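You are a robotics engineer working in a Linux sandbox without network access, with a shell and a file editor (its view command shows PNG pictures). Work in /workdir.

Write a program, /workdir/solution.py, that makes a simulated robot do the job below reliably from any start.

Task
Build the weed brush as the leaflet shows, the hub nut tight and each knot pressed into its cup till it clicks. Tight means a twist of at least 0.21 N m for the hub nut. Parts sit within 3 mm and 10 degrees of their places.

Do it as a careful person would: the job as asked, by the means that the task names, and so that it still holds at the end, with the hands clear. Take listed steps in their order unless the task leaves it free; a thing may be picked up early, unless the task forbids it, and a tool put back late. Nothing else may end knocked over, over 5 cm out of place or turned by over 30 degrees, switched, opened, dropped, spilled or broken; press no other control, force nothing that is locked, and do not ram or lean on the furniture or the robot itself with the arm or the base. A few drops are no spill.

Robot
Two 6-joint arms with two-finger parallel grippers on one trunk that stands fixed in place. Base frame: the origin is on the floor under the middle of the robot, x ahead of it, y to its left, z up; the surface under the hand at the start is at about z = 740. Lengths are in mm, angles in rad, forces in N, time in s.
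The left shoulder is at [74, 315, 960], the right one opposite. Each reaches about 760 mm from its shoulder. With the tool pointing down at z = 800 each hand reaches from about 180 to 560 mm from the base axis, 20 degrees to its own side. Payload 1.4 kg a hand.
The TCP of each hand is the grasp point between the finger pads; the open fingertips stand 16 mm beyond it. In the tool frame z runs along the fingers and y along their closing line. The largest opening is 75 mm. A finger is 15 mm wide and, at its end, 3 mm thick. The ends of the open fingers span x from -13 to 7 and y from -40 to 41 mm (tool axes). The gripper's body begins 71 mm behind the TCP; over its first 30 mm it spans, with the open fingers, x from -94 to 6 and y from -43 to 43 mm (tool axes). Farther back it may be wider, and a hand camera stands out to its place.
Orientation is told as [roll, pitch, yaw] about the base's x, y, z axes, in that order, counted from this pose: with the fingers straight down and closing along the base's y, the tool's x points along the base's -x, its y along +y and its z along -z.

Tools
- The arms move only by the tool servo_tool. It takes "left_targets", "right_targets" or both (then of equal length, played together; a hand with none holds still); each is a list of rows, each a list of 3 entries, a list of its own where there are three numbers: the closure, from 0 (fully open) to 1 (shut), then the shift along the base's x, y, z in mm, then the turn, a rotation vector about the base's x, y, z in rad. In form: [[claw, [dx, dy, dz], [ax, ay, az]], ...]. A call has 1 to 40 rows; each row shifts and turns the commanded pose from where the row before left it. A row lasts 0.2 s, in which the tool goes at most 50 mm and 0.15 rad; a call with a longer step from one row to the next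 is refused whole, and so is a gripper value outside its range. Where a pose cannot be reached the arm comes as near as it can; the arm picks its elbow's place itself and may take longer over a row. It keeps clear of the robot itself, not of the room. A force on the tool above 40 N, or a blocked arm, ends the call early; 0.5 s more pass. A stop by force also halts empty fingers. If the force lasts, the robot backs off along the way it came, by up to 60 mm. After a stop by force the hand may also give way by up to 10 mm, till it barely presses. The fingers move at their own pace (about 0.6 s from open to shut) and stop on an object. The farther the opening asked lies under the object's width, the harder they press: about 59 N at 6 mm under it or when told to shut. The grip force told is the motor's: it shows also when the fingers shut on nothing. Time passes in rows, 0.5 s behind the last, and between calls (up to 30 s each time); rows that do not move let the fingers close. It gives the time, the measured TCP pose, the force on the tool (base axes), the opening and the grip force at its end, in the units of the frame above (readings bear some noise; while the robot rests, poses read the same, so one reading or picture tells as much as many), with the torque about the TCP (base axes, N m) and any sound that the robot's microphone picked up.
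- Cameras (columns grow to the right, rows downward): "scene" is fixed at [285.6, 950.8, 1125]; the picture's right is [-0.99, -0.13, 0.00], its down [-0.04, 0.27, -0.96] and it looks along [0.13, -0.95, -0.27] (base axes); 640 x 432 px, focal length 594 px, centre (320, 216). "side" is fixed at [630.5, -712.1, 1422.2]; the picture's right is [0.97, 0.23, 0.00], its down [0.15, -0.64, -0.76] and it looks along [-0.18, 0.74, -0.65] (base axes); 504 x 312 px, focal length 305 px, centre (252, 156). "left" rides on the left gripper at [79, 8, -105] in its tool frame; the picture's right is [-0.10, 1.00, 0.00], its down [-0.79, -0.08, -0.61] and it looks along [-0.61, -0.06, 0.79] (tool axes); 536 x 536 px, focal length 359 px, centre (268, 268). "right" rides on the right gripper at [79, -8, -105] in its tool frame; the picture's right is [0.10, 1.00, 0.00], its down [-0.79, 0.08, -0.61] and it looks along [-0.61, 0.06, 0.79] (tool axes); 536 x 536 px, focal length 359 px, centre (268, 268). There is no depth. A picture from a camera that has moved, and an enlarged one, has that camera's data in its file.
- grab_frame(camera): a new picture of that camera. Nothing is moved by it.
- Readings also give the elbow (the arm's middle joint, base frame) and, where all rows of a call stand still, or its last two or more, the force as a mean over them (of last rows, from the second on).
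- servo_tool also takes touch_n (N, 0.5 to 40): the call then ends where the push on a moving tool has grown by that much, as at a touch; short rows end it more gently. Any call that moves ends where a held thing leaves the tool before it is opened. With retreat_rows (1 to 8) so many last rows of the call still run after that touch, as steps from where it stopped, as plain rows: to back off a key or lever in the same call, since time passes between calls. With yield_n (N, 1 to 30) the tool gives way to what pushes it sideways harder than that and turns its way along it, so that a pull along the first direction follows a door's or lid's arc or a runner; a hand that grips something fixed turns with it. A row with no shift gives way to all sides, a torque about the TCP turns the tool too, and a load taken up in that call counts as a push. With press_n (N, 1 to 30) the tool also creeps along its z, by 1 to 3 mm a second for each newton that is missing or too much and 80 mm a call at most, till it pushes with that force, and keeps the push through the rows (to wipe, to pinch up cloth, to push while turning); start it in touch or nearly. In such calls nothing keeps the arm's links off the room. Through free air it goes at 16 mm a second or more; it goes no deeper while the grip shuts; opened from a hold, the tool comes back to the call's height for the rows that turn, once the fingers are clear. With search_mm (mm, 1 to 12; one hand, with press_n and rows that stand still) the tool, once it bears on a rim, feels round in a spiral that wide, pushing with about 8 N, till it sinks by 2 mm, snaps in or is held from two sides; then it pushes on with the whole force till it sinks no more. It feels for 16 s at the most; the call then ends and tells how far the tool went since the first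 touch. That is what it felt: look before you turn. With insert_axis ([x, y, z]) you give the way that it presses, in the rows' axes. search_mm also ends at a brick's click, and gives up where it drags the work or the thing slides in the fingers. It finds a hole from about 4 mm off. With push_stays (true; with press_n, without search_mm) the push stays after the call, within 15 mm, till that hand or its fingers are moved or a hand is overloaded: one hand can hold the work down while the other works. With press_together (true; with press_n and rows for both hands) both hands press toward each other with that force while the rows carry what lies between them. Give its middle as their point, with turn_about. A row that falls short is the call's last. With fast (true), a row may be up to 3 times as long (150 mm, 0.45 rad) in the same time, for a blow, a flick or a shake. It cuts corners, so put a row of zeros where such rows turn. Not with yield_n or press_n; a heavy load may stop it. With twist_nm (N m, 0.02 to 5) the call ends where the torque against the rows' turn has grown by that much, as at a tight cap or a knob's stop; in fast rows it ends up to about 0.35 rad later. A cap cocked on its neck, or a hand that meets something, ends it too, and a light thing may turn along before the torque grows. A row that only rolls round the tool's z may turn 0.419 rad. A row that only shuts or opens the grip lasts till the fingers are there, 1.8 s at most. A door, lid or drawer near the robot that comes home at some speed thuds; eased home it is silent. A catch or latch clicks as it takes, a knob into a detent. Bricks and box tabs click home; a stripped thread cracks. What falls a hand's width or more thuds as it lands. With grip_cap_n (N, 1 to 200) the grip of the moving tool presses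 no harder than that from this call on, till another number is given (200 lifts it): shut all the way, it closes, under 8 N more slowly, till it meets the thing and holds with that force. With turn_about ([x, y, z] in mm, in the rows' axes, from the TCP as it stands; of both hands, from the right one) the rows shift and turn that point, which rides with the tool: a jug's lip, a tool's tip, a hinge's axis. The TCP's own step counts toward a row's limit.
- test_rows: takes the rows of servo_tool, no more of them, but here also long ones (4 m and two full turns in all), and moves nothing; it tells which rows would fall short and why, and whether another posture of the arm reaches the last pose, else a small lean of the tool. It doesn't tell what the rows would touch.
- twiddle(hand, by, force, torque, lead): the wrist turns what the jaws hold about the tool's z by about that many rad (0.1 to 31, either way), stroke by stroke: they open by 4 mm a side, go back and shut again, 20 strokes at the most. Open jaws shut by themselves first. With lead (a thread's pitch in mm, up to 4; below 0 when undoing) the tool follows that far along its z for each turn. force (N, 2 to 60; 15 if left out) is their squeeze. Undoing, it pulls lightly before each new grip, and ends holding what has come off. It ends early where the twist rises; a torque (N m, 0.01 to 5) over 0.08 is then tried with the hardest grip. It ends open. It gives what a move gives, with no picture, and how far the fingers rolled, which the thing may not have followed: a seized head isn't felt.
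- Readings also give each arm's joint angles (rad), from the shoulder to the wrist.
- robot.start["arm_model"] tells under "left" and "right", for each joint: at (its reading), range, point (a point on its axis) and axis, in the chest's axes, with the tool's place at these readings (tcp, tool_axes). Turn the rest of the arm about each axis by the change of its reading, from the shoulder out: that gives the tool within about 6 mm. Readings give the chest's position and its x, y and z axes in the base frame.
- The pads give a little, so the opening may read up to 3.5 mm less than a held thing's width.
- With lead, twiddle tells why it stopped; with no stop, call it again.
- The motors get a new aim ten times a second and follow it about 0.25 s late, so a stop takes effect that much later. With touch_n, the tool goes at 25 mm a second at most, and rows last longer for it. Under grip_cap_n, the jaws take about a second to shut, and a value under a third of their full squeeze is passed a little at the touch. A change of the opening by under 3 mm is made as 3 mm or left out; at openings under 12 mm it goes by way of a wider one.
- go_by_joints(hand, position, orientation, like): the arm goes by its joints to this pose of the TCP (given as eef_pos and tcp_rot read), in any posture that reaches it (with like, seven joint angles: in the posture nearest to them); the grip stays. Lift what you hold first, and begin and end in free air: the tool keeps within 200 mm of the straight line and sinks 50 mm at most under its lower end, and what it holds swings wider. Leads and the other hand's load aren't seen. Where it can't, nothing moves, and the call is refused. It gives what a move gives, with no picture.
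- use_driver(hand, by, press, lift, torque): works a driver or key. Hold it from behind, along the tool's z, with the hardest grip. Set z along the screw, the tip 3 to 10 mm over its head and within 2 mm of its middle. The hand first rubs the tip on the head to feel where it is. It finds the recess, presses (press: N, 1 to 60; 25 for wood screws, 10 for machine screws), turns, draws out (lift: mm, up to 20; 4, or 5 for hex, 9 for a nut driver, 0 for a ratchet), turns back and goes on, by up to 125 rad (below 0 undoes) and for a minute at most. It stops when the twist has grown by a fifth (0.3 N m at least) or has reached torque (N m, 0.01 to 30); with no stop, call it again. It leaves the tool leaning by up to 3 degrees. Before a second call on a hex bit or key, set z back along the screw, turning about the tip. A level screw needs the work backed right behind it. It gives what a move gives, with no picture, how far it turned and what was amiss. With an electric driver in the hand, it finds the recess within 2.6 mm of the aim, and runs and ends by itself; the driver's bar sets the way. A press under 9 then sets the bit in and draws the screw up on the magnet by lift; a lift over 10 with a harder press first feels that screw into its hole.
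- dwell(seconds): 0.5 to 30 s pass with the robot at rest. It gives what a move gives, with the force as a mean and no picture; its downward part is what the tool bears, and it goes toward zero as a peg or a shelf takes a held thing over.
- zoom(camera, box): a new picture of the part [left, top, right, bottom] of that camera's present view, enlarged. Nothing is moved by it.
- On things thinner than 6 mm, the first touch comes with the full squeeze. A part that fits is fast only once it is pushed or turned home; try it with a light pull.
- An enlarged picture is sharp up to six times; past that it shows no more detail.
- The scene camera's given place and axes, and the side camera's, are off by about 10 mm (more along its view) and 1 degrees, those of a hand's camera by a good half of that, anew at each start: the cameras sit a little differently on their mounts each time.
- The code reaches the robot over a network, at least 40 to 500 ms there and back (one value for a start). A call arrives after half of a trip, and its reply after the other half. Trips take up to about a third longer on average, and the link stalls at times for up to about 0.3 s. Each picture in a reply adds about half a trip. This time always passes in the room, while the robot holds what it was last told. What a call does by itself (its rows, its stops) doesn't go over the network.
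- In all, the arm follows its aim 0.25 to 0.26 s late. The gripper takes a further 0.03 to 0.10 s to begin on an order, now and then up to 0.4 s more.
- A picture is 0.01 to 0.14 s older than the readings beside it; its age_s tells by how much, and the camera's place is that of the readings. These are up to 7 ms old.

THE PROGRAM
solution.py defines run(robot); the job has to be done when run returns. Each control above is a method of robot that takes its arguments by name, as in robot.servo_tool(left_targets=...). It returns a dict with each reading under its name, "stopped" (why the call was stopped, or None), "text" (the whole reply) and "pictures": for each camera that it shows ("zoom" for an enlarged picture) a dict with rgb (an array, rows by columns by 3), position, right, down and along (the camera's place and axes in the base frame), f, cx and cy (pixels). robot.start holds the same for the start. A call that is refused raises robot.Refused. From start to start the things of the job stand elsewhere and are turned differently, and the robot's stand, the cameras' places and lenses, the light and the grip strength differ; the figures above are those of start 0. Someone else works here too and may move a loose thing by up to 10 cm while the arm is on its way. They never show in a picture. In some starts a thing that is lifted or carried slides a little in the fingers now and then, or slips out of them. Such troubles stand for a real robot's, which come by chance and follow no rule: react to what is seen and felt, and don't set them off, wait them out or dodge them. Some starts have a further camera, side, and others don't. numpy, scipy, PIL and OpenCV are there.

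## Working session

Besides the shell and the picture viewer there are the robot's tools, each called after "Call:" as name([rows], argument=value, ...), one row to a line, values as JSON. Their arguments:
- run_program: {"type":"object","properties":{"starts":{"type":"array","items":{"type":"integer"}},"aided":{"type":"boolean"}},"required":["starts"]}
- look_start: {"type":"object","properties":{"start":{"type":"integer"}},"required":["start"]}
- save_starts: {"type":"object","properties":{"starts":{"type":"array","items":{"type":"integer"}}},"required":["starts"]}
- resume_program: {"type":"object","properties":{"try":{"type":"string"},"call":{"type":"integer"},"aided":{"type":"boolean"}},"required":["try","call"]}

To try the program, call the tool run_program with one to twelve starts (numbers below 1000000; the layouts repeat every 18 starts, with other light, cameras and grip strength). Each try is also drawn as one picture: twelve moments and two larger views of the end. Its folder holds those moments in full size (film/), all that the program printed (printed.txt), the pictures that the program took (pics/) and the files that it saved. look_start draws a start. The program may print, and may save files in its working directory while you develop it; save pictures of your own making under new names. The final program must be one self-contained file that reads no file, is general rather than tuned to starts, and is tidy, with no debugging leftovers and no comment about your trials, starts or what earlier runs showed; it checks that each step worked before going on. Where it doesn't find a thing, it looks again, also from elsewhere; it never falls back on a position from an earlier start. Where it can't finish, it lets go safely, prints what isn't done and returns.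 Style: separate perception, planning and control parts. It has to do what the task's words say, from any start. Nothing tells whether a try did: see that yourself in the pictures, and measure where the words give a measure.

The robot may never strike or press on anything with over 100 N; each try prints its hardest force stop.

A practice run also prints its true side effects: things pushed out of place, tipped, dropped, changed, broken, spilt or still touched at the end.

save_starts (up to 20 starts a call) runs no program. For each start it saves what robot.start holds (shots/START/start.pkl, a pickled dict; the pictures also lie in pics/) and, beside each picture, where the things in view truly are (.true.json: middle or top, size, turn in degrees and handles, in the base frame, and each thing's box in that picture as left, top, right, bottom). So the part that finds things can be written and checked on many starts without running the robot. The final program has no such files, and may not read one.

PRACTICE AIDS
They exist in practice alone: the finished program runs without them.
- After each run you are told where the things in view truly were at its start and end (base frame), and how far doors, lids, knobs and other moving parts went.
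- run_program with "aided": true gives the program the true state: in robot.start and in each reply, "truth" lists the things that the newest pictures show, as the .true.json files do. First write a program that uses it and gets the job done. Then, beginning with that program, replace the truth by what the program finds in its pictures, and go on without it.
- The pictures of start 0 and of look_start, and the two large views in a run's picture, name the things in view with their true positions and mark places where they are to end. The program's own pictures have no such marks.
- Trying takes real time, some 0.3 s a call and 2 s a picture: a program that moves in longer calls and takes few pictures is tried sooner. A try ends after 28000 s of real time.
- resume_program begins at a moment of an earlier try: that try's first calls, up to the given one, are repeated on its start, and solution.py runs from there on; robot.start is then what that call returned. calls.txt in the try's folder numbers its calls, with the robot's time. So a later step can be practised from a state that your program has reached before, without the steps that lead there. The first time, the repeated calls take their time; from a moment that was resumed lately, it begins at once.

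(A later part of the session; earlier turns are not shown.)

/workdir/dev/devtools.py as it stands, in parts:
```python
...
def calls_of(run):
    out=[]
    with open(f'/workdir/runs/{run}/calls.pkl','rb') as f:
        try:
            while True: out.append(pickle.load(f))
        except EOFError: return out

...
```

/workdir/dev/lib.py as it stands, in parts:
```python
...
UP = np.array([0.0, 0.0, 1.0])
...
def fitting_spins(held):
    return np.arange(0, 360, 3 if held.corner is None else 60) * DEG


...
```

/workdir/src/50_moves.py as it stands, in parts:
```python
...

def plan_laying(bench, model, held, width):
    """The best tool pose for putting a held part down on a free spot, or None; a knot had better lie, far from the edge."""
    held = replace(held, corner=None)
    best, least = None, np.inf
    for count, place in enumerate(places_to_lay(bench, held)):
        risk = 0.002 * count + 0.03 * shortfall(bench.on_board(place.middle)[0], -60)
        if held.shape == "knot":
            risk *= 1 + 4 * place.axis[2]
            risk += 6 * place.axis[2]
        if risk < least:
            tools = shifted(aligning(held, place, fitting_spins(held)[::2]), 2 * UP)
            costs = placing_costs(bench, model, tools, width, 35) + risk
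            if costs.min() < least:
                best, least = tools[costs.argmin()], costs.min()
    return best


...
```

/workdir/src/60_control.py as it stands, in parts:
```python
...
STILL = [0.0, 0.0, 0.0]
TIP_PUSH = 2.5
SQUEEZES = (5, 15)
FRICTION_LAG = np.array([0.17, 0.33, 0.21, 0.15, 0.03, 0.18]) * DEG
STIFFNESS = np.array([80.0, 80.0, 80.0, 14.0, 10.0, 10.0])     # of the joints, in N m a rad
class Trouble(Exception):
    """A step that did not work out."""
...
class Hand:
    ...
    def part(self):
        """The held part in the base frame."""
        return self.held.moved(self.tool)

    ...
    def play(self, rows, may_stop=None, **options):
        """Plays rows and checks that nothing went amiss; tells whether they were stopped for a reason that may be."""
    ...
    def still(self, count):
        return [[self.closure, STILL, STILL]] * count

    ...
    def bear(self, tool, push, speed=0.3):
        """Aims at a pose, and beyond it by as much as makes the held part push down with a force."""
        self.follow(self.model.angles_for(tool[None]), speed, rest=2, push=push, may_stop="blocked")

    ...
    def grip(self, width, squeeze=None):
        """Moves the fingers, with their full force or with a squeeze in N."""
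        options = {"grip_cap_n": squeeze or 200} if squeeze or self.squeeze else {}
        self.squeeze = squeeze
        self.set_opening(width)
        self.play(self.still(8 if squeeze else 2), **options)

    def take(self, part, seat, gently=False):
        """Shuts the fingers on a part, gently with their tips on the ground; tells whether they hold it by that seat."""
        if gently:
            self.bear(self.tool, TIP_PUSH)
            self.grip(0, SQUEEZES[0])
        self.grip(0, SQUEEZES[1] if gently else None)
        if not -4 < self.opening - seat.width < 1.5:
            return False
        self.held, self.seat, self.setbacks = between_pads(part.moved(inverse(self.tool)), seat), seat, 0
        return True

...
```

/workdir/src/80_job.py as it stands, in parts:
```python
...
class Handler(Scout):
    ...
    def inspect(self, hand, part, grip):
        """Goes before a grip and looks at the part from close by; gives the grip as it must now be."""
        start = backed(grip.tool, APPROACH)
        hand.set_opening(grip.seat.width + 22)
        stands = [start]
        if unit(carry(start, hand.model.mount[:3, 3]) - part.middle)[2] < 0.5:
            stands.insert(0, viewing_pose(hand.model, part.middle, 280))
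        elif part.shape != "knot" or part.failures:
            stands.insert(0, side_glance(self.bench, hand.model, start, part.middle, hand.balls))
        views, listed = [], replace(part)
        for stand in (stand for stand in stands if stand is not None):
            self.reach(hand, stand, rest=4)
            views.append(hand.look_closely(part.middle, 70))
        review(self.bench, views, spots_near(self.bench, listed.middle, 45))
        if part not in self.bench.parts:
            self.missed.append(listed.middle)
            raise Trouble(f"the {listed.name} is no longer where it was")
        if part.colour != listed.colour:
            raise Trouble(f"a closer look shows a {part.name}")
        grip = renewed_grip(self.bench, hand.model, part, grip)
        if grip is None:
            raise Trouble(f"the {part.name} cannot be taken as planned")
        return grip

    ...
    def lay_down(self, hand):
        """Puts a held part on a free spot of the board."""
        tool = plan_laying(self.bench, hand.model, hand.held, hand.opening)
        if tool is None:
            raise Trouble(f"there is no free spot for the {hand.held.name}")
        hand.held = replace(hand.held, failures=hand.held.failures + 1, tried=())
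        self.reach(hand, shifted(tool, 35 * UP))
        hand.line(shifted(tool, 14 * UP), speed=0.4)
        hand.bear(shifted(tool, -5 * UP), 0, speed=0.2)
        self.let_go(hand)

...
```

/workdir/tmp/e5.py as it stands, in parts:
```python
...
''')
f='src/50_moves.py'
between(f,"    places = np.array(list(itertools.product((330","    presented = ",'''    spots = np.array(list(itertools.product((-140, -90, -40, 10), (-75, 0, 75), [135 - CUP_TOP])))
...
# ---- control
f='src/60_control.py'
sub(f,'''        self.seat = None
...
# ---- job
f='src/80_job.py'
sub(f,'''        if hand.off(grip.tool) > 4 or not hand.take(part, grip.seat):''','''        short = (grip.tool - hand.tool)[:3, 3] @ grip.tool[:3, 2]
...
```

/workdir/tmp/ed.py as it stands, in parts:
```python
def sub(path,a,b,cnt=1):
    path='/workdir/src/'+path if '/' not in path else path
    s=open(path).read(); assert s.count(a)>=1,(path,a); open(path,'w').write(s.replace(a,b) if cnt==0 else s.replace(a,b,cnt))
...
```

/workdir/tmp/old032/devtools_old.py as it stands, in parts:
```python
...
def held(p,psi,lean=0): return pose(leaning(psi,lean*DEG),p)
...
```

```bash
cd /workdir && for s in 124 142 160 178 196 214; do echo == $s; grep -E 'VARIANT|PICK|seen|take|!!!|GOT|Trouble' runs/034_start$s/out.txt | cut -c1-220 | head -12; done
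```

```text
== 124
VARIANT 2.5 (5, 15)
PICK right black knot [ 795.84 -312.13  758.75] [0.4  0.91 0.09] seat 11.5 angle 130 open 19.0 cost 24.2
  seen black knot [ 794.67 -313.3   758.75] ax=[0.38 0.92 0.09] tilt=84.8 q 0.85 open 19.0 cost 23.7
  take True True 13.0 part in tool [ 2.78  1.02 13.75] [-0.77  0.    0.64]
  take True False 22.6 part in tool [-1.68 -3.7   3.99] [-0.77 -0.   -0.64]
GOT [ 794.67 -313.3   758.75] 0
PICK right black knot [ 774.59 -151.58  758.75] [-0.93 -0.36  0.09] seat 52.0 angle -35 open 31.5 cost 17.8
  seen black knot [ 774.71 -151.71  758.75] ax=[-0.93 -0.36  0.09] tilt=84.8 q 0.75 open 31.5 cost 18.4
  take True True 22.3 part in tool [3.38 1.74 8.64] [ 0.56 -0.01 -0.83]
  take True False 12.7 part in tool [-1.   -1.95  7.88] [0.98 0.01 0.18]
GOT [ 774.71 -151.71  758.75] 0
PICK right brown knot [ 715.65 -100.    758.75] [-0.67  0.74  0.09] seat 52.0 angle -45 open 32.5 cost 7.1
== 142
VARIANT 2.5 (7, 12)
PICK right black knot [ 793.2  -311.9   758.75] [0.4  0.91 0.09] seat 11.5 angle -105 open 19.0 cost 22.4
  seen black knot [ 792.74 -310.72  758.75] ax=[0.37 0.93 0.09] tilt=84.8 q 0.96 open 19.0 cost 26.3
  take True True 12.7 part in tool [-3.09 -0.51 12.32] [0.97 0.   0.26]
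  take True False 23.2 part in tool [ 0.5  -0.95  7.63] [-0.76  0.   -0.65]
GOT [ 792.74 -310.72  758.75] 0
PICK right black knot [ 773.2  -151.12  758.75] [-0.93 -0.36  0.09] seat 52.0 angle -35 open 31.5 cost 18.0
  seen black knot [ 772.36 -151.2   758.75] ax=[-0.93 -0.36  0.09] tilt=84.8 q 0.77 open 31.5 cost 17.2
  take True True 22.7 part in tool [2.63 0.87 6.88] [ 0.56 -0.   -0.83]
  take True False 12.7 part in tool [-2.22 -1.95  5.63] [0.98 0.01 0.18]
GOT [ 772.36 -151.2   758.75] 0
!!! there is no free spot for the black knot ['_run_module_as_main', '_run_code', '<module>', 'run', 'lay_down']
== 160
VARIANT 4 (5, 15)
PICK right black knot [ 792.62 -311.51  758.75] [0.39 0.92 0.09] seat 11.5 angle -105 open 19.0 cost 22.4
  seen black knot [ 792.67 -310.47  758.75] ax=[0.36 0.93 0.09] tilt=84.8 q 0.93 open 19.0 cost 25.4
  take True True 11.6 part in tool [-4.22  3.41 15.91] [0.97 0.01 0.26]
!!! the black knot slipped out of the right hand ['<module>', 'run', 'pick', 'line', 'trace', 'follow', 'play']
Trouble the black knot slipped out of the right hand
PICK right black knot [ 773.09 -150.55  758.75] [-0.93 -0.36  0.09] seat 52.0 angle -35 open 31.5 cost 17.2
  seen black knot [ 772.15 -151.5   758.75] ax=[-0.93 -0.35  0.09] tilt=84.8 q 0.76 open 29.5 cost 19.3
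  take True True 23.1 part in tool [0.07 1.05 7.91] [ 0.57 -0.   -0.82]
  take True False 12.6 part in tool [-0.81  0.45 10.3 ] [ 0.98 -0.01  0.17]
GOT [ 772.15 -151.5   758.75] 0
PICK right brown knot [714.12 -99.2  758.75] [-0.67  0.74  0.09] seat 52.0 angle -45 open 32.5 cost 6.9
== 178
VARIANT 1.5 (3, 10)
PICK right black knot [ 794.34 -310.59  758.75] [0.39 0.92 0.09] seat 11.5 angle -105 open 19.0 cost 22.4
  seen black knot [ 792.54 -309.67  758.75] ax=[0.37 0.93 0.09] tilt=84.8 q 0.92 open 19.0 cost 22.4
!!! the right hand was stopped: stopped in row 4 (right hand): the held thing left the tool; the commanded pose is now the measured one ['run', 'pick', 'close_in', 'take', 'shot', 'grip', 'play']
Trouble the right hand was stopped: stopped in row 4 (right hand): the held thing left the tool; the commanded pose is now the measured one
PICK right black knot [ 792.54 -309.67  758.75] [0.37 0.93 0.09] seat 11.5 angle 135 open 19.0 cost 24.0
!!! the black knot is no longer where it was ['_run_module_as_main', '_run_code', '<module>', 'run', 'pick', 'inspect']
Trouble the black knot is no longer where it was
PICK right black knot [ 774.44 -149.58  758.75] [-0.93 -0.36  0.09] seat 52.0 angle -35 open 31.5 cost 20.0
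  seen black knot [ 773.85 -150.    758.75] ax=[-0.93 -0.36  0.09] tilt=84.8 q 0.77 open 31.5 cost 15.8
  take True True 22.9 part in tool [2.02 0.51 9.7 ] [ 0.58  0.01 -0.82]
  take True False 12.7 part in tool [-0.11  1.35  9.22] [ 0.99 -0.    0.17]
== 196
VARIANT 2.5 (5, 15)
PICK right black knot [ 794.99 -310.65  758.75] [0.39 0.91 0.09] seat 11.5 angle 135 open 19.0 cost 24.6
  seen black knot [ 794.15 -311.54  758.75] ax=[0.4  0.91 0.09] tilt=84.8 q 0.81 open 19.0 cost 24.2
  take True True 12.9 part in tool [ 3.74 -1.7  14.55] [-0.71  0.    0.71]
  take True False 22.6 part in tool [-1.9  -0.86  4.92] [-0.77  0.01 -0.64]
GOT [ 794.15 -311.54  758.75] 0
PICK right black knot [ 773.74 -149.71  758.75] [-0.92 -0.37  0.09] seat 52.0 angle -35 open 31.5 cost 16.2
  seen black knot [ 774.24 -150.01  758.75] ax=[-0.92 -0.37  0.09] tilt=84.8 q 0.77 open 31.5 cost 16.7
  take True True 22.6 part in tool [1.5  0.76 8.79] [ 0.57  0.   -0.82]
  take True False 12.5 part in tool [-2.17 -0.22  8.83] [ 0.98 -0.    0.18]
GOT [ 774.24 -150.01  758.75] 0
PICK right brown knot [714.84 -98.61 758.75] [-0.67  0.74  0.09] seat 52.0 angle -45 open 32.5 cost 6.9
== 214
VARIANT 4 (7, 25)
PICK right black knot [ 794.92 -310.88  758.75] [0.39 0.92 0.09] seat 11.5 angle 130 open 19.0 cost 24.4
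  seen black knot [ 794.13 -311.96  758.75] ax=[0.41 0.91 0.09] tilt=84.8 q 0.87 open 19.0 cost 24.6
  take True True 12.7 part in tool [ 1.06 -0.08 12.75] [-0.77  0.01  0.64]
  take True False 23.2 part in tool [-1.37 -0.24  6.92] [-0.77 -0.   -0.64]
GOT [ 794.13 -311.96  758.75] 0
PICK right black knot [ 774.52 -149.79  758.75] [-0.93 -0.36  0.09] seat 52.0 angle -35 open 31.5 cost 20.1
  seen black knot [ 774.33 -149.93  758.75] ax=[-0.93 -0.36  0.09] tilt=84.8 q 0.74 open 29.5 cost 22.7
  take True True 21.3 part in tool [3.44 0.26 7.83] [ 0.57  0.   -0.82]
  take True False 12.7 part in tool [-1.05  0.48  9.3 ] [ 0.98 -0.01  0.17]
GOT [ 774.33 -149.93  758.75] 0
PICK right brown knot [715.23 -98.44 758.75] [-0.67  0.74  0.09] seat 52.0 angle -45 open 32.5 cost 7.0
```

```bash
cd /workdir && grep -n -A22 'PICK' runs/034_start160/out.txt | sed -n 1,26p | cut -c1-230; echo; grep -n -A22 'PICK' runs/034_start124/out.txt | sed -n 1,28p | cut -c1-230
```

```text
80:PICK right black knot [ 792.62 -311.51  758.75] [0.39 0.92 0.09] seat 11.5 angle -105 open 19.0 cost 22.4
81-    #78 t=184.4  r[19] p=[724.2, -328.7, 826.3] F=[-0.3, -0.1, 0.1] Mz=0.0 w=36.0   
82-    #79 zoom right
83-  seen black knot [ 792.67 -310.47  758.75] ax=[0.36 0.93 0.09] tilt=84.8 q 0.93 open 19.0 cost 25.4
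84-    #80 t=187.1  r[6] p=[747.6, -324.8, 797.1] F=[-2.1, 0.0, 0.2] Mz=-0.01 w=19.0   
85-      off [-0.9  0.5 -1.1] 0.3 elbow 63
86-    #81 t=188.6  r[4] p=[756.7, -324.5, 790.9] F=[-2.1, 0.4, 0.5] Mz=0.0 w=19.0   
87-      off [ 0.   0.6 -1.5] 0.2 elbow 58
88-    #82 t=190.8  r[7] p=[771.3, -324.1, 782.6] F=[-1.4, 0.4, 0.1] Mz=0.02 w=19.0   
89-      off [-0.1  0.6  0.8] 0.2 elbow 48
90-    #83 t=193.1  r[8] p=[770.8, -324.9, 778.7] F=[0.5, 0.3, 3.6] Mz=0.0 w=18.7   
91-    #84 zoom scene
92-    #85 t=196.2  r[8] p=[770.6, -324.8, 778.3] F=[0.0, 0.1, 4.0] Mz=0.03 w=12.2 {'grip_cap_n': 5}  
93-    #86 zoom scene
94-    #87 t=198.9  r[8] p=[770.4, -325.1, 778.5] F=[-1.9, -0.2, 4.5] Mz=-0.02 w=11.6 {'grip_cap_n': 15}  
95-    #88 zoom scene
96-  take True True 11.6 part in tool [-4.22  3.41 15.91] [0.97 0.01 0.26]
97-    #89 t=201.0  r[6] p=[771.4, -323.1, 782.0] F=[-1.8, 0.3, -0.1] Mz=0.0 w=0.0  stopped in row 5 (right hand): the held thing left the tool; the commanded pose is now the measured one 
98-!!! the black knot slipped out of the right hand ['<module>', 'run', 'pick', 'line', 'trace', 'follow', 'play']
99-Trouble the black knot slipped out of the right hand
100-    #90 t=202.4  r[2] p=[773.1, -323.8, 784.0] F=[0.8, -0.6, 0.0] Mz=-0.01 w=24.1 {'grip_cap_n': 200}  
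101-    #92 t=204.6  r[6] p=[737.3, -346.9, 800.6] F=[0.8, 0.3, -0.3] Mz=-0.03 w=24.1   
102-      off [-2.9  0.3 -6.4] 0.9 elbow 67
--
110:PICK right black knot [ 773.09 -150.55  758.75] [-0.93 -0.36  0.09] seat 52.0 angle -35 open 31.5 cost 17.2
111-    #99 t=220.8  r[10] p=[674.0, -163.3, 897.8] F=[-0.1, -0.8, 0.4] Mz=0.01 w=46.6   

80:PICK right black knot [ 795.84 -312.13  758.75] [0.4  0.91 0.09] seat 11.5 angle 130 open 19.0 cost 24.2
81-    #78 t=175.1  r[17] p=[685.7, -304.5, 885.6] F=[0.9, 0.6, 0.2] Mz=0.0 w=36.0   
82-    #79 zoom right
83-    #80 t=179.2  r[16] p=[725.0, -360.2, 812.3] F=[-0.8, 0.0, 0.6] Mz=0.0 w=36.0   
84-    #81 zoom right
85-  seen black knot [ 794.67 -313.3   758.75] ax=[0.38 0.92 0.09] tilt=84.8 q 0.85 open 19.0 cost 23.7
86-    #82 t=181.7  r[5] p=[754.6, -346.0, 792.9] F=[-5.6, 0.6, 2.2] Mz=0.05 w=18.9   
87-      off [ 1.1 -0.7  1. ] 0.6 elbow 56
88-    #83 t=183.2  r[4] p=[761.3, -340.7, 787.6] F=[-3.1, -0.1, 1.0] Mz=0.01 w=18.9   
89-      off [-0.1  0.3  0.6] 0.3 elbow 51
90-    #84 t=185.2  r[7] p=[775.3, -333.5, 779.1] F=[-2.9, -0.6, 0.4] Mz=0.01 w=18.9   
91-      off [-0.4 -0.3  0.7] 0.3 elbow 41
92-    #85 t=187.3  r[7] p=[775.6, -334.0, 777.6] F=[-0.6, -0.1, 4.3] Mz=0.03 w=18.9   
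93-    #86 zoom scene
94-    #87 t=190.2  r[8] p=[775.0, -333.7, 776.6] F=[-1.3, -0.3, 2.6] Mz=0.01 w=13.3 {'grip_cap_n': 5}  
95-    #88 zoom scene
96-    #89 t=192.6  r[8] p=[775.1, -333.4, 776.6] F=[-1.1, -0.9, 2.9] Mz=-0.03 w=13.0 {'grip_cap_n': 15}  
97-    #90 zoom scene
98-  take True True 13.0 part in tool [ 2.78  1.02 13.75] [-0.77  0.    0.64]
99-    #91 t=194.6  r[5] p=[772.6, -332.4, 786.3] F=[-6.1, 0.2, 0.6] Mz=-0.01 w=13.0   
100-      off [-2.4  0.9 -7.3] 0.7 elbow 43
101-    #92 zoom scene
102-PASS from right to seat 52.0
--
132:PICK right black knot [ 774.59 -151.58  758.75] [-0.93 -0.36  0.09] seat 52.0 angle -35 open 31.5 cost 17.8
133-    #113 t=232.0  l[8] p=[280.2, 397.4, 978.2] F=[-2.3, -0.2, -0.7] Mz=0.02 w=34.7   
134-    #114 t=236.3  r[18] p=[668.8, -160.4, 893.1] F=[-1.2, -0.8, 0.0] Mz=0.0 w=46.8   
135-    #115 zoom right
```

```bash
cd /workdir && for s in 95 97 98 101 102 103 104 105 106 107; do echo == $s; grep -n '!!!' runs/033_start$s/out.txt | cut -c1-170 | head -20; done; cat tmp/show.sh
```

```text
== 95
791:!!! the brown knot slipped out of the right hand ['persist', 'fit_knot', 'hand_over', 'reach', 'move', 'follow', 'play']
== 97
== 98
975:!!! the black knot slipped out of the right hand ['persist', 'fit_knot', 'hand_over', 'reach', 'move', 'follow', 'play']
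== 101
99:!!! the hub slipped out of the left hand ['fit_hub', 'carry_to', 'enter', 'reach', 'move', 'follow', 'play']
173:!!! the right hand did not get hold of the nut ['run', 'whole', 'go_on', 'persist', 'set_nut', 'carry_to', 'fetch', 'pick']
186:!!! the nut is no longer where it was ['go_on', 'persist', 'set_nut', 'carry_to', 'fetch', 'pick', 'inspect']
283:!!! the right hand was stopped: it cannot go as far ['persist', 'tighten_nut', 'turn_nut', 'regrip_nut', 'reach', 'move', 'follow', 'play']
293:!!! the right hand was stopped: it cannot go as far ['turn_nut', 'regrip_nut', 'slide_round', 'line', 'trace', 'follow', 'play']
340:!!! the right hand was stopped: it cannot go as far ['persist', 'tighten_nut', 'turn_nut', 'regrip_nut', 'reach', 'move', 'follow', 'play']
349:!!! the right hand was stopped: it cannot go as far ['persist', 'tighten_nut', 'turn_nut', 'regrip_nut', 'reach', 'move', 'follow', 'play']
359:!!! the right hand was stopped: it cannot go as far ['turn_nut', 'regrip_nut', 'slide_round', 'line', 'trace', 'follow', 'play']
407:!!! the right hand was stopped: it cannot go as far ['turn_nut', 'regrip_nut', 'slide_round', 'line', 'trace', 'follow', 'play']
416:!!! the right hand was stopped: it cannot go as far ['persist', 'tighten_nut', 'turn_nut', 'regrip_nut', 'reach', 'move', 'follow', 'play']
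426:!!! the right hand was stopped: it cannot go as far ['turn_nut', 'regrip_nut', 'slide_round', 'line', 'trace', 'follow', 'play']
473:!!! the right hand was stopped: it cannot go as far ['persist', 'tighten_nut', 'turn_nut', 'regrip_nut', 'reach', 'move', 'follow', 'play']
485:!!! the right hand was stopped: it cannot go as far ['turn_nut', 'regrip_nut', 'slide_round', 'line', 'trace', 'follow', 'play']
495:!!! the right hand was stopped: it cannot go as far ['turn_nut', 'regrip_nut', 'slide_round', 'line', 'trace', 'follow', 'play']
544:!!! the right hand was stopped: it cannot go as far ['turn_nut', 'regrip_nut', 'slide_round', 'line', 'trace', 'follow', 'play']
== 102
142:!!! the right hand did not get hold of the nut ['run', 'whole', 'go_on', 'persist', 'set_nut', 'carry_to', 'fetch', 'pick']
155:!!! the nut is no longer where it was ['go_on', 'persist', 'set_nut', 'carry_to', 'fetch', 'pick', 'inspect']
459:!!! the white knot slipped out of the right hand ['persist', 'fit_knot', 'hand_over', 'reach', 'move', 'follow', 'play']
533:!!! the white knot is no longer where it was ['whole', 'go_on', 'persist', 'fit_knot', 'take_knot', 'pick', 'inspect']
837:!!! the brown knot has moved in the left hand ['<module>', 'run', 'whole', 'go_on', 'persist', 'fit_knot', 'hand_over']
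1380:!!! the black knot has moved in the right hand ['<module>', 'run', 'whole', 'go_on', 'persist', 'fit_knot', 'hand_over']
== 103
== 104
== 105
1242:!!! the right hand was stopped: it cannot go as far ['hand_over', 'close_in', 'slide_round', 'line', 'trace', 'follow', 'play']
== 106
86:!!! the hub cannot be taken as planned ['go_on', 'persist', 'fit_hub', 'carry_to', 'fetch', 'pick', 'inspect']
97:!!! the hub cannot be taken as planned ['go_on', 'persist', 'fit_hub', 'carry_to', 'fetch', 'pick', 'inspect']
433:!!! the right hand did not get hold of the white knot ['<module>', 'run', 'whole', 'go_on', 'persist', 'fit_knot', 'take_knot', 'pick']
765:!!! the brown knot has moved in the left hand ['<module>', 'run', 'whole', 'go_on', 'persist', 'fit_knot', 'hand_over']
868:!!! the brown knot does not click ['_run_code', '<module>', 'run', 'whole', 'go_on', 'persist', 'fit_knot', 'press_home']
1328:!!! the right hand did not get hold of the black knot ['<module>', 'run', 'whole', 'go_on', 'persist', 'fit_knot', 'take_knot', 'pick']
1353:!!! the right hand did not get hold of the black knot ['<module>', 'run', 'whole', 'go_on', 'persist', 'fit_knot', 'take_knot', 'pick']
1418:!!! the right hand did not get hold of the black knot ['<module>', 'run', 'whole', 'go_on', 'persist', 'fit_knot', 'take_knot', 'pick']
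1431:!!! the black knot is no longer where it was ['whole', 'go_on', 'persist', 'fit_knot', 'take_knot', 'pick', 'inspect']
1444:!!! no hand can bring a black knot to a cup ['_run_code', '<module>', 'run', 'whole', 'go_on', 'persist', 'fit_knot', 'take_knot']
1489:!!! no hand can bring a black knot to a cup ['_run_code', '<module>', 'run', 'whole', 'go_on', 'persist', 'fit_knot', 'take_knot']
1495:!!! no hand can bring a black knot to a cup ['_run_code', '<module>', 'run', 'whole', 'go_on', 'persist', 'fit_knot', 'take_knot']
1501:!!! no hand can bring a black knot to a cup ['_run_code', '<module>', 'run', 'whole', 'go_on', 'persist', 'fit_knot', 'take_knot']
1544:!!! no hand can bring a black knot to a cup ['_run_code', '<module>', 'run', 'whole', 'go_on', 'persist', 'fit_knot', 'take_knot']
1550:!!! no hand can bring a black knot to a cup ['_run_code', '<module>', 'run', 'whole', 'go_on', 'persist', 'fit_knot', 'take_knot']
1556:!!! no hand can bring a black knot to a cup ['_run_code', '<module>', 'run', 'whole', 'go_on', 'persist', 'fit_knot', 'take_knot']
1601:!!! no hand can bring a black knot to a cup ['_run_code', '<module>', 'run', 'whole', 'go_on', 'persist', 'fit_knot', 'take_knot']
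== 107
#!/bin/bash
# show.sh run from to
sed -n "$2,$3p" /workdir/runs/$1/out.txt | sed -e 's/the commanded pose is now the measured one//; s/stopped in row/STOP/; s/(the readings are from after the stop)//; s/  */ /g' | cut -c1-${4:-190}
```

```bash
cd /workdir && cat > tmp/e1.py <<'E'
import sys; sys.path.insert(0,'dev')
from devtools import *
for s in (160,178):
    C=calls_of(f'034_start{s}')
    seen=None
    for n,name,k,r in C:
        t=r.get('truth')
        if not t: continue
        t=t['things'] if isinstance(t,dict) else t
        L=[(np.round(x['centre']).tolist(),x.get('tilt')) for x in t if 'knot' in x['name'] and x['centre'][0]>740 and x['centre'][1]<-200]
        if L and L!=seen: print(s,n,L); seen=L
E
./py tmp/e1.py
```

```text
(no output)
```

```bash
cd /workdir && tmp/show.sh 033_start102 818 868 170; echo; tmp/show.sh 033_start102 1366 1392 170
```

```text
 #528 t=1086.0 l[13] p=[576.5, 287.9, 824.9] F=[-0.1, -0.1, 0.1] Mz=-0.01 w=34.2 
 #529 zoom left
 seen brown knot [591.13 286.06 758.75] ax=[-0.52 0.85 0.09] tilt=84.8 | ERR [-0.7 1.1 0.4] tilt=85 yaw=14.0 brown knot q 0.95 open 26.0 cost 0.5
 #530 t=1088.1 l[4] p=[588.9, 278.6, 791.7] F=[-4.4, 1.1, 0.1] Mz=-0.03 w=26.3 
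 off [ 0.2 -0.2 0.9] 0.4 elbow 62
 #531 t=1089.4 l[3] p=[592.3, 276.2, 782.6] F=[-1.2, -0.5, 0.3] Mz=-0.03 w=26.3 
 off [ 0.4 -0.6 1.2] 0.5 elbow 63
 #532 t=1090.9 l[4] p=[598.5, 274.3, 764.7] F=[-4.8, -0.8, 0.5] Mz=-0.05 w=26.3 
 off [ 0.9 1.1 -0.1] 0.3 elbow 60
 #533 t=1092.2 l[2] p=[599.3, 273.8, 764.7] F=[-1.4, 1.2, -0.2] Mz=-0.03 w=12.6 
 take True 12.6 part in tool [ 0.28 -1.85 11.79] [ 0.9 0. -0.43]
 #534 t=1093.6 l[3] p=[597.4, 273.8, 780.2] F=[-1.0, 0.4, -0.2] Mz=0.01 w=12.6 
 off [-1.9 0. -1.7] 0.8 elbow 59
PASS from left to seat 52.0
 #535 t=1098.0 l[17] p=[478.3, 120.5, 887.0] F=[-2.7, -0.1, -0.5] Mz=-0.03 w=12.6 
 #537 t=1103.4 r[22] p=[411.8, 34.2, 912.1] F=[0.7, -0.5, 0.5] Mz=-0.03 w=44.0 
 #538 zoom left
 #539 zoom right
 inhand q 0.79 dfoot [ 2.22 4.41 -0.54] dtop [ -1.01 -4.85 -16.64] brown knot [467.36 104.82 876.83] ax=[-0.66 -0.67 0.34] tilt=70.2 | ERR [ 0.6 0.8 -2.6] tilt=71 yaw=114
!!! the brown knot has moved in the left hand ['<module>', 'run', 'whole', 'go_on', 'persist', 'fit_knot', 'hand_over']
Trouble: the brown knot has moved in the left hand.
 #540 t=1107.4 l[9] p=[503.0, 319.3, 918.3] F=[2.3, -0.4, -1.1] Mz=-0.01 w=12.6 
 #541 t=1112.1 r[20] p=[456.5, 7.1, 929.2] F=[0.2, -0.5, 0.2] Mz=0.04 w=75.0 
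 #542 zoom right
 DISC_TURN 0
 disc (array([506.2, 29.4]), -0.63) []
PASS from left to seat 52.0
 #543 t=1116.9 r[14] p=[277.0, -402.2, 981.8] F=[2.6, -0.8, 1.4] Mz=-0.02 w=75.0 
 #544 t=1119.8 l[11] p=[474.8, 51.4, 891.8] F=[3.9, -0.8, -0.3] Mz=0.01 w=12.6 
 #546 t=1125.0 r[21] p=[390.8, -16.5, 916.1] F=[0.0, 0.4, 0.4] Mz=0.01 w=44.0 
 #547 zoom left
 #548 zoom right
 inhand q 0.78 dfoot [ 1.15 -0.98 0.86] dtop [-0.61 -0.56 -1.12] brown knot [466.26 31.45 882.47] ax=[-0.58 -0.74 0.33] tilt=70.5 | ERR [ 0.5 0.4 -1.9] tilt=69 yaw=122.0 
 #550 t=1128.3 r[5] p=[422.8, 2.8, 905.6] F=[-1.1, -1.2, -0.9] Mz=0.02 w=44.0 
 off [0.9 1.8 1.9] 0.5 elbow 144
 #551 t=1129.7 r[3] p=[430.9, 4.5, 901.3] F=[-0.4, 0.0, 1.2] Mz=-0.01 w=44.0 
 off [ 0.3 -0.6 0.5] 0.3 elbow 142
 #552 t=1131.2 r[4] p=[445.4, 12.9, 896.1] F=[-1.4, -1.3, -0.2] Mz=-0.02 w=44.0 
 off [-0.8 0.4 0.5] 0.3 elbow 138
 #553 t=1132.5 r[2] p=[446.4, 12.4, 895.5] F=[-1.1, 0.4, 0.9] Mz=0.02 w=22.7 
 take True 22.7 part in tool [ 0.14 -0.01 6.8 ] [-0.42 0. -0.91]
 #554 t=1133.8 l[2] p=[475.1, 51.3, 891.6] F=[-0.8, 0.8, 0.4] Mz=0.0 w=25.5 
 #555 t=1135.3 l[4] p=[471.7, 71.6, 953.9] F=[3.3, -0.9, 0.0] Mz=0.0 w=25.5 
 off [-0.4 -2. 0.9] 0.5 elbow 60
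ENTER right [555.75 -58.63 759.5 ] lean 25
 #556 t=1138.4 l[12] p=[280.6, 396.4, 983.3] F=[0.7, 1.0, 0.2] Mz=0.03 w=25.5 
 #557 t=1142.4 r[16] p=[551.6, -58.6, 850.4] F=[5.1, 1.2, 1.1] Mz=0.03 w=22.7 
 #558 t=1146.4 l[16] p=[473.2, 77.7, 928.4] F=[-0.3, 0.4, -0.2] Mz=-0.01 w=75.0 
 #559 zoom right
 #560 zoom left
 cups right [0.2 0.4 0.1] q 0.72

 #845 t=1680.6 r[3] p=[585.8, -239.0, 785.9] F=[1.1, 0.0, -0.1] Mz=-0.02 w=26.0 
 off [-0.3 0. -0.8] 0.3 elbow 62
 #846 t=1682.1 r[4] p=[591.0, -240.4, 770.0] F=[-1.3, 0.4, -0.1] Mz=-0.05 w=26.0 
 off [1.2 1. 0.8] 0.1 elbow 60
 #847 t=1683.4 r[2] p=[591.6, -240.2, 770.3] F=[-0.2, 0.8, 0.7] Mz=0.04 w=12.6 
 take True 12.6 part in tool [-1.23 -2.21 12.27] [ 0.97 0. -0.26]
 #848 t=1684.7 r[3] p=[591.2, -241.8, 786.6] F=[5.4, 0.7, -1.3] Mz=-0.02 w=12.6 
 off [-0.4 -1.5 -0.7] 0.4 elbow 59
PASS from right to seat 52.0
 #849 t=1687.7 r[9] p=[475.7, -56.2, 889.6] F=[-2.1, -0.7, -0.4] Mz=0.0 w=12.9 
 #851 t=1693.0 l[22] p=[393.0, 11.5, 892.3] F=[-0.4, -0.3, 0.1] Mz=-0.01 w=44.0 
 #852 zoom right
 #853 zoom left
 inhand q 0.7 dfoot [-2.91 1.32 10.71] dtop [ 5.28 7.94 -43.7 ] black knot [464.94 -40.15 865.92] ax=[-0.64 0.59 -0.49] tilt=119.1
!!! the black knot has moved in the right hand ['<module>', 'run', 'whole', 'go_on', 'persist', 'fit_knot', 'hand_over']
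Trouble: the black knot has moved in the right hand.
 #854 t=1697.0 r[9] p=[507.0, -260.6, 922.4] F=[4.1, 0.8, 0.5] Mz=-0.05 w=12.9 
 #855 t=1702.2 l[22] p=[477.0, 48.3, 917.4] F=[-0.2, 1.3, 0.4] Mz=0.01 w=75.0 
 #856 zoom left
 DISC_TURN 0
 disc (array([505.6, 29.5]), -0.84) []
PASS from right to seat 52.0
 #857 t=1706.8 l[13] p=[280.4, 395.1, 983.7] F=[-0.6, -0.7, -1.5] Mz=-0.04 w=75.0 
 #858 t=1710.8 r[16] p=[461.8, -1.2, 886.1] F=[0.6, 0.6, 1.6] Mz=-0.02 w=12.9 
 #860 t=1715.8 l[20] p=[412.3, 96.6, 905.3] F=[0.7, -0.3, 0.8] Mz=0.01 w=44.0 
 #861 zoom right
 #862 zoom left
```

```bash
cd /workdir && tmp/show.sh 033_start106 835 905 170; echo; tmp/show.sh 033_start105 1230 1262 170
```

```text
 inhand q 0.78 dfoot [ 0.82 -6.95 -2.89] dtop [ 0.41 -4.57 -1.95] brown knot [466.22 -27.93 881.18] ax=[-0.98 -0.18 0.09] tilt=85.0 | ERR [ 0.4 -4.9 -2.2] tilt=87 yaw=-79
 #536 t=1204.8 l[4] p=[431.2, -8.2, 872.1] F=[-1.2, -0.4, 0.7] Mz=0.03 w=44.7 
 off [ 0.1 -1.1 1.5] 0.4 elbow 137
 #537 t=1206.2 l[3] p=[438.9, -12.3, 867.4] F=[-0.6, 0.4, 0.1] Mz=-0.02 w=44.7 
 off [-0. 0.4 -0.6] 0.4 elbow 135
 #538 t=1207.9 l[4] p=[453.7, -22.0, 863.8] F=[-0.7, 2.0, 0.8] Mz=0.03 w=44.7 
 off [0.4 0.8 0.1] 0.3 elbow 131
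 #539 t=1209.4 l[2] p=[454.1, -22.5, 863.5] F=[-1.2, 1.0, 0.6] Mz=-0.03 w=22.8 
 take True 22.8 part in tool [-0.7 0.13 6.48] [-0.71 -0. -0.7 ]
 #540 t=1210.9 r[2] p=[478.8, -16.8, 899.6] F=[0.6, 0.9, -0.1] Mz=0.02 w=25.5 
 #541 t=1212.5 r[4] p=[461.5, -37.9, 959.5] F=[0.1, 0.7, -0.5] Mz=-0.02 w=25.5 
 off [1.2 0.4 1.4] 0.2 elbow 72
ENTER left [619.77 26.88 759.5 ] lean 45
 #542 t=1216.0 r[13] p=[276.5, -404.3, 982.5] F=[0.3, -0.2, 1.1] Mz=-0.03 w=25.5 
 #543 t=1220.5 l[17] p=[618.9, 34.4, 831.0] F=[3.4, -1.9, -0.4] Mz=0.03 w=22.8 
 #544 t=1224.7 r[16] p=[529.6, -104.0, 972.0] F=[-1.3, -0.1, -1.3] Mz=-0.06 w=74.6 
 #545 zoom left
 #546 zoom right
 cups left [0.9 1.1 0.1] q 0.49
 cups right [0.2 0.8 0.3] q 0.7
 inhand q 1.08 dfoot [-4.1 4.55 -0.19] dtop [-1.81 2.43 -0.28] brown knot [616.4 31.89 817.86] ax=[ 0.04 -0.03 1. ] tilt=3.0 | ERR [0.6 1.9 0.5] tilt=3 yaw=-36.0 brown kn
 #547 t=1228.3 l[6] p=[622.0, 30.5, 823.0] F=[3.7, -1.8, -0.9] Mz=-0.02 w=22.8 
 off [0.1 0. 1.1] 0.4 elbow 59
 #548 t=1230.5 l[7] p=[621.1, 29.9, 805.8] F=[0.5, -0.2, 0.2] Mz=0.02 w=22.8 
 height 4.0 foot off [-0.59 0.28] axis [0. 0. 1.]
 height 4.0 foot off [-0.59 0.28] axis [0. 0. 1.]
 #549 t=1232.8 l[7] p=[621.2, 29.1, 802.1] F=[-1.8, 1.1, 6.4] Mz=-0.01 w=22.8 
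 height 0.4 foot off [-0.03 -0.32] axis [-0. 0. 1.]
 height 0.4 foot off [-0.03 -0.32] axis [-0. 0. 1.]
 #550 t=1235.9 l[9] p=[627.4, 25.9, 801.2] F=[-2.1, 2.1, 1.7] Mz=0.03 w=22.6 STOP 9 (left hand): the arm was blocked; 
 height inf foot off [ 7.27 -4.59] axis [-0.03 0.02 1. ]
 #551 t=1238.1 l[7] p=[634.2, 23.8, 836.0] F=[1.2, -1.0, -1.5] Mz=-0.02 w=22.6 
 height inf foot off [15.58 -6.84] axis [-0.07 0.02 1. ]
!!! the brown knot does not click ['_run_code', '<module>', 'run', 'whole', 'go_on', 'persist', 'fit_knot', 'press_home']
Trouble: the brown knot does not click.
 #552 t=1241.2 l[11] p=[341.9, 171.3, 923.9] F=[-1.2, 0.5, 0.1] Mz=0.04 w=22.5 
 #553 t=1244.1 r[10] p=[493.9, -60.8, 944.3] F=[-0.8, -0.5, 0.3] Mz=-0.01 w=74.6 
 #554 zoom right
 DISC_TURN 0
 disc (array([549.4, -45.6]), 45.75) []
ENTER left [619.88 26.75 759.5 ] lean 48
 #555 t=1248.5 r[13] p=[276.1, -404.0, 982.3] F=[0.7, -0.4, 0.4] Mz=0.05 w=74.6 
 #556 t=1251.6 l[11] p=[619.9, 24.5, 830.9] F=[2.3, -1.7, 0.5] Mz=0.0 w=22.5 
 #557 t=1255.7 r[16] p=[528.7, -104.9, 972.4] F=[-0.9, 0.8, -0.4] Mz=0.0 w=74.6 
 #558 zoom left
 #559 zoom right
 cups left [ 0.3 -0. 0.1] q 0.54
 cups right [0. 0.8 0.2] q 0.69
 inhand q 0.94 dfoot [-7.67 4.48 1.34] dtop [ 1.63 -0.26 0.41] brown knot [615.61 24.76 819.61] ax=[ 0.16 -0.07 0.98] tilt=10.0 | ERR [0.8 0.8 0.2] tilt=8 yaw=-37.0 brown
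 #560 t=1259.9 l[9] p=[622.4, 30.3, 826.1] F=[0.7, -1.0, -0.4] Mz=0.03 w=22.4 
 #561 zoom left
 #562 zoom right
 cups left [0.9 0.5 0.4] q 0.58
 cups right [0.1 0.7 0.2] q 0.69
 inhand q 1.08 dfoot [-0.03 -0.01 0.35] dtop [-0.7 0.27 0.34] brown knot [619.7 27.72 818.49] ax=[-0.01 0. 1. ] tilt=0.6 | ERR [0.9 1.7 1.1] tilt=3 yaw=-37.0 brown knot
 #563 t=1263.0 l[3] p=[624.1, 29.2, 820.0] F=[-0.9, 0.5, 1.0] Mz=0.02 w=22.4 
 off [0.7 0.1 2. ] 0.5 elbow 76
 #564 t=1265.3 l[7] p=[623.9, 28.5, 808.4] F=[-2.1, -0.1, 1.7] Mz=0.05 w=22.4 
 height 10.3 foot off [ 0.96 -0.26] axis [-0. 0. 1.]
 #565 t=1268.0 l[9] p=[621.1, 30.1, 799.2] F=[0.2, -1.1, 2.4] Mz=0.02 w=22.6 
 height 0.9 foot off [-2.9 0.56] axis [ 0.01 -0. 1. ]
 #566 t=1270.1 l[5] p=[623.2, 29.3, 798.6] F=[-1.9, 0.8, 4.7] Mz=0.0 w=22.6 
 height 0.5 foot off [-0.43 -0.59] axis [0. 0.01 1. ]
 height 0.5 foot off [-0.43 -0.59] axis [0. 0.01 1. ]
 #567 t=1273.5 l[10] p=[625.6, 26.5, 797.3] F=[0.9, 0.9, 0.8] Mz=-0.12 w=22.5 STOP 10 (left hand): the arm was blocked; ['heard: snap']
 #568 t=1275.0 l[2] p=[621.5, 28.8, 793.2] F=[-0.6, 0.6, -0.7] Mz=0.01 w=34.5 
 #569 t=1276.9 l[5] p=[588.0, 46.0, 820.0] F=[-0.2, 0.1, 0.9] Mz=0.05 w=34.5 
 off [ 1. -0.2 3.3] 0.2 elbow 92
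SAVED job_569 t=1276.9 cpu=91 rss=542 clock=20:06
===== 13 press in brown knot 4
 #571 t=1279.2 l[5] p=[553.5, 61.0, 844.0] F=[1.7, 0.6, -1.2] Mz=-0.02 w=34.5 

 #735 t=1364.9 l[20] p=[406.2, -33.4, 864.1] F=[0.6, 0.3, 0.2] Mz=0.0 w=12.5 
 #737 t=1368.7 r[16] p=[417.1, -49.4, 980.3] F=[-1.4, -0.8, -0.5] Mz=0.04 w=44.1 
 #738 zoom left
 #739 zoom right
 inhand q 0.71 dfoot [ 1.4 0.28 -1.19] dtop [-0.74 -0.38 -0.88] black knot [415.89 -42.99 881.77] ax=[ 0.19 -0.25 0.95] tilt=18.6
 #741 t=1371.5 r[5] p=[415.7, -44.7, 941.4] F=[1.3, 0.7, 1.0] Mz=0.01 w=44.1 
 off [-0.4 -0.4 -0.8] 0.2 elbow 70
 #742 t=1372.6 r[3] p=[415.8, -44.0, 931.5] F=[-0.7, -0.3, 0.3] Mz=-0.04 w=44.1 
 off [-0.6 -1.1 -0.7] 0.4 elbow 71
 #743 t=1374.0 r[4] p=[417.2, -40.0, 921.5] F=[-0.5, 0.1, 0.1] Mz=0.02 w=44.1 
 off [0.3 0.4 6.9] 0.2 elbow 73
 #744 t=1374.8 r[1] p=[417.2, -40.0, 921.4] F=[-0.2, -0.4, 0.7] Mz=-0.01 w=44.1 ['right hand out of reach, approached as far as the arm can: row 1 (row 1: the arm would m
!!! the right hand was stopped: it cannot go as far ['hand_over', 'close_in', 'slide_round', 'line', 'trace', 'follow', 'play']
Trouble: the right hand was stopped: it cannot go as far.
 #746 t=1376.2 r[4] p=[416.8, -47.4, 964.9] F=[0.1, -0.2, -0.1] Mz=0.0 w=44.1 
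 off [-0.1 0.5 -1. ] 0.2 elbow 64
 #747 t=1380.7 l[19] p=[453.6, 318.4, 922.6] F=[-0.8, -0.1, 1.0] Mz=0.03 w=12.5 
 #748 t=1384.3 r[15] p=[433.3, 24.4, 931.8] F=[0.6, -0.1, 0.7] Mz=-0.01 w=75.1 
 #749 zoom right
 DISC_TURN 0
 disc None []
 #750 t=1387.6 r[12] p=[440.1, 24.9, 936.3] F=[-1.1, -0.4, -1.1] Mz=0.02 w=75.1 
 #751 zoom right
 DISC_TURN 0
 disc None []
PASS from left to seat 52.0
 #752 t=1392.1 r[15] p=[275.4, -407.3, 980.2] F=[2.6, -0.6, 0.6] Mz=-0.03 w=75.1 
 #753 t=1395.1 l[12] p=[455.1, -27.9, 870.4] F=[1.0, -0.7, -0.9] Mz=0.01 w=12.5 
 #755 t=1398.9 r[16] p=[475.7, -85.7, 970.3] F=[0.1, -0.7, 0.6] Mz=0.0 w=44.1 
 #756 zoom left
 #757 zoom right
 inhand q 0.68 dfoot [0.18 0.16 0.01] dtop [1.42 0.74 0.01] black knot [466.1 -43.49 883.66] ax=[ 0.26 -0.54 0.8 ] tilt=36.6
 #759 t=1401.4 r[4] p=[473.5, -66.4, 933.9] F=[-1.9, -0.6, -0.9] Mz=-0.01 w=44.1 
```

```bash
cd /workdir && cat > tmp/p.py <<'E'
import sys; sys.path.insert(0,'tmp')
from ed import *
sub('src/60_control.py','''TIP_PUSH = 2.5
SQUEEZES = (5, 15)
''','')
sub('src/60_control.py','''        self.play(self.still(8 if squeeze else 2), **options)''','''        self.play(self.still(8 if squeeze else 2), may_stop="left the tool", **options)''')
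sub('src/60_control.py','''            self.bear(self.tool, TIP_PUSH)
            self.grip(0, SQUEEZES[0])
        self.grip(0, SQUEEZES[1] if gently else None)
        if not -4 < self.opening - seat.width < 1.5:
            return False''','''            self.bear(self.tool, 3)
            self.grip(0, 6)
        self.grip(0, 15 if gently else None)
        if not (0.86 * seat.width if gently else seat.width - 4) < self.opening < seat.width + 1.5:
            return False''')
sub('src/80_job.py','''part.shape != "knot" or part.failures:''','''part.shape != "knot" or part.failures or grip.scant:''')
sub('src/50_moves.py','''def plan_laying(bench, model, held, width):
    """The best tool pose for putting a held part down on a free spot, or None; a knot had better lie, far from the edge."""''','''def plan_laying(bench, model, held, width, height):
    """The best tool pose for holding a part at a height over a free spot, or None; a knot had better lie, far from the edge."""''')
sub('src/50_moves.py','''fitting_spins(held)[::2]), 2 * UP)''','''fitting_spins(held)[::2]), height * UP)''')
sub('src/80_job.py','''        tool = plan_laying(self.bench, hand.model, hand.held, hand.opening)
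        if tool is None:
            raise Trouble(f"there is no free spot for the {hand.held.name}")
''','''        for height in (2, 5, 9):
            tool = plan_laying(self.bench, hand.model, hand.held, hand.opening, height)
            if tool is not None:
                break
        else:
            hand.setbacks = 0
            raise Trouble(f"there is no free spot for the {hand.held.name}")
''')
E
python3 tmp/p.py && python3 build.py && grep -n "plan_laying" -r src dev/devtools.py tmp/dry*.py; cat src/15_bench.py; cat tmp/dryall.sh
```

```text
src/80_job.py:183:            tool = plan_laying(self.bench, hand.model, hand.held, hand.opening, height)
src/50_moves.py:194:def plan_laying(bench, model, held, width, height):


# ---- the parts and the bench as solids -----------------------------------------------

def round_distance(shape, foot, axis, points):
    """Signed distance of points from a round part."""
    heights, radii = OUTLINES[shape].T
    offset = points - foot
    height = offset @ axis
    radius = np.sqrt(np.maximum((offset ** 2).sum(-1) - height ** 2, 0))
    return corner_distance(radius - np.interp(height, heights, radii), abs(height - heights[-1] / 2) - heights[-1] / 2)


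@dataclass(eq=False)
class Part:
    """A part where it was last seen. Its axis runs from its foot (a knot's ferrule) to its head."""
    shape: str
    foot: np.ndarray
    axis: np.ndarray
    colour: str = ""
    corner: np.ndarray = None    # the hub: direction of a corner of its hexagon
    fitted: bool = False
    clearness: float = 0.0       # with which it last showed
    failures: int = 0
    tried: tuple = ()            # tool poses from which the fingers did not get it
    tones: tuple = ()            # a knot: its colour against the wood's, in each picture

    @property
    def name(self):
        return f"{self.colour} {self.shape}".strip()

    @property
    def length(self):
        return OUTLINES[self.shape][-1, 0]

    @property
    def middle(self):
        return self.at(self.length / 2)

    def at(self, height):
        return self.foot + np.multiply.outer(height, self.axis)

    def distance(self, points):
        return round_distance(self.shape, self.foot, self.axis, points)

    def surface(self, step=8.0, around=10):
        """Points on the part's side."""
        heights = np.linspace(0, self.length, int(np.ceil(self.length / step)) + 1)
        angles = np.arange(around) * 2 * np.pi / around
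        ring = np.c_[np.cos(angles), np.sin(angles)] @ np.array(across(self.axis))
        radii = np.interp(heights, *OUTLINES[self.shape].T)
        return (self.at(heights)[:, None] + radii[:, None, None] * ring).reshape(-1, 3)

    def moved(self, motion):
        """A copy that a rigid motion has carried along."""
        corner = None if self.corner is None else motion[:3, :3] @ self.corner
        return replace(self, foot=carry(motion, self.foot), axis=motion[:3, :3] @ self.axis, corner=corner)


class Bench:
    """The board and the disc as they stand, and the parts that are not in a hand."""

    def __init__(self, board):
        self.board, self.disc = board, board.copy()
        self.parts = []

    @property
    def marks(self):
        return np.r_[carry(self.disc, CUPS), carry(self.board, HOLES)]

    def listed(self, shape):
        return [part for part in self.parts if part.shape == shape]

    def free_cups(self, colour):
        feet = [knot.foot for knot in self.listed("knot") if knot.fitted]
        return [cup for cup, place in enumerate(carry(self.disc, CUPS))
                if CUP_COLOURS[cup] == colour and all(np.linalg.norm(foot - place) > 25 for foot in feet)]

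    def move_disc(self, motion):
        """Notes a motion of the disc, and with it of the parts that are fitted."""
        self.disc = motion @ self.disc
        self.parts = [part.moved(motion) if part.fitted else part for part in self.parts]

    def on_board(self, points):
        """Points in the board's axes: x, y and the height over the board."""
        local = carry(inverse(self.board), points)
        return local[..., 0], local[..., 1], local[..., 2] + CUP_TOP

    def ground(self, points):
        """Signed distance from the table and the board."""
        x, y, z = self.on_board(points)
        middle, half = (BOARD_HIGH + BOARD_LOW) / 2, (BOARD_HIGH - BOARD_LOW) / 2
        return np.minimum(z + BOARD_THICKNESS, corner_distance(abs(x - middle[0]) - half[0], abs(y) - half[1], z))

    def fixture(self, points):
        """Signed distance from the racks, the pegs and the disc with its cups and spindle."""
        x, y, z = self.on_board(points)
        rack = corner_distance(abs(x - RACKS[0, 0]) - RACK_HALF[0], abs(abs(y) - RACKS[0, 1]) - RACK_HALF[1],
                               z - RACK_THICKNESS)
        peg = corner_distance(np.hypot(abs(x) - PEG[0], abs(y) - PEG[1]) - 4, z - 11)
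        local = carry(inverse(self.disc), points)
        radius, angle = np.hypot(local[..., 0], local[..., 1]), np.arctan2(local[..., 1], local[..., 0])
        inner = radius < 78.5
        ring = np.where(inner, 56.0, 101.0)
        apart = np.where(inner, wrap(angle - np.pi / 6, np.pi / 3), wrap(angle, np.pi / 6))
        to_cup = np.sqrt(np.maximum(radius ** 2 + ring ** 2 - 2 * radius * ring * np.cos(apart), 0))
        return functools.reduce(np.minimum, [
            rack, peg, corner_distance(radius - DISC_RADIUS, z - CUP_TOP + CUP_HEIGHT),
            corner_distance(to_cup - CUP_RADIUS, z - CUP_TOP), corner_distance(radius - 9, z - SPINDLE_TOP)])

    def surroundings(self, points):
        """Distance from the leaflet, from whatever lies beyond the board's ends, and from the robot's trunk."""
        x, y, z = self.on_board(points)
        leaflet = corner_distance((145 + 0.45 * z - x) / 1.1, abs(y) - 260, z - 260)
        beyond = corner_distance(455 + 0.15 * z - abs(y), z - 130)
        return functools.reduce(np.minimum, [leaflet, beyond, trunk_distance(points)])

    def support(self, points):
        """Signed distance from all that a part can rest on."""
        return np.minimum(self.ground(points), self.fixture(points))

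    def level(self, points):
        """Height of the flat surface under points: the table, the board, a rack or the disc."""
        x, y, z = self.on_board(points)
        board = (x > BOARD_LOW[0]) & (x < BOARD_HIGH[0]) & (abs(y) < BOARD_HIGH[1])
        rack = (abs(x - RACKS[0, 0]) < RACK_HALF[0]) & (abs(abs(y) - RACKS[0, 1]) < RACK_HALF[1])
        return BOARD_Z + np.select([np.hypot(x, y) < DISC_RADIUS, rack, board],
                                   [CUP_TOP - CUP_HEIGHT + 1, RACK_THICKNESS, 0], -BOARD_THICKNESS)

    def racks_before(self, part, eye):
        """The near portions of the racks, each by its corners, that lie between an eye and a part beside them."""
        points = np.transpose(self.on_board(np.array([part.foot, part.at(part.length), eye])))[:, :2]
        racks = []
        for middle in RACKS[:, :2]:
            outside = np.c_[points - middle, middle - points] > np.tile(RACK_HALF, 2)
            sides = outside[0] & outside[1]
            low, high = np.maximum(middle - RACK_HALF, points[:2].min(0) - 50), np.minimum(middle + RACK_HALF, points[:2].max(0) + 50)
            if sides.any() and not outside[2, sides].any() and (low < high).all():
                racks.append(carry(self.board, list(itertools.product(*zip(low, high), (-CUP_TOP, RACKS[0, 2])))))
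        return racks

    def others(self, points, parts=None, reach=25.0):
        """Signed distance from some or all of the parts, up to a reach."""
        flat = points.reshape(-1, 3)
        distance = np.full(len(flat), reach)
        low, high = flat.min(0), flat.max(0)
        for part in self.parts if parts is None else parts:
            middle, radius = part.middle, part.length / 2 + 22 + reach
            if (middle + radius > low).all() and (middle - radius < high).all():
                near = np.flatnonzero(((flat - middle) ** 2).sum(1) < radius ** 2)
                distance[near] = np.minimum(distance[near], part.distance(flat[near]))
        return distance.reshape(points.shape[:-1])
#!/bin/bash
cd /workdir; ./py tmp/dry.py 18 19 20 21 22 23 24 25 26 > tmp/dry1.txt 2>&1 & ./py tmp/dry.py 27 28 29 30 31 32 33 34 35 > tmp/dry2.txt 2>&1; wait; cat tmp/dry1.txt tmp/dry2.txt | cut -c1-300
```

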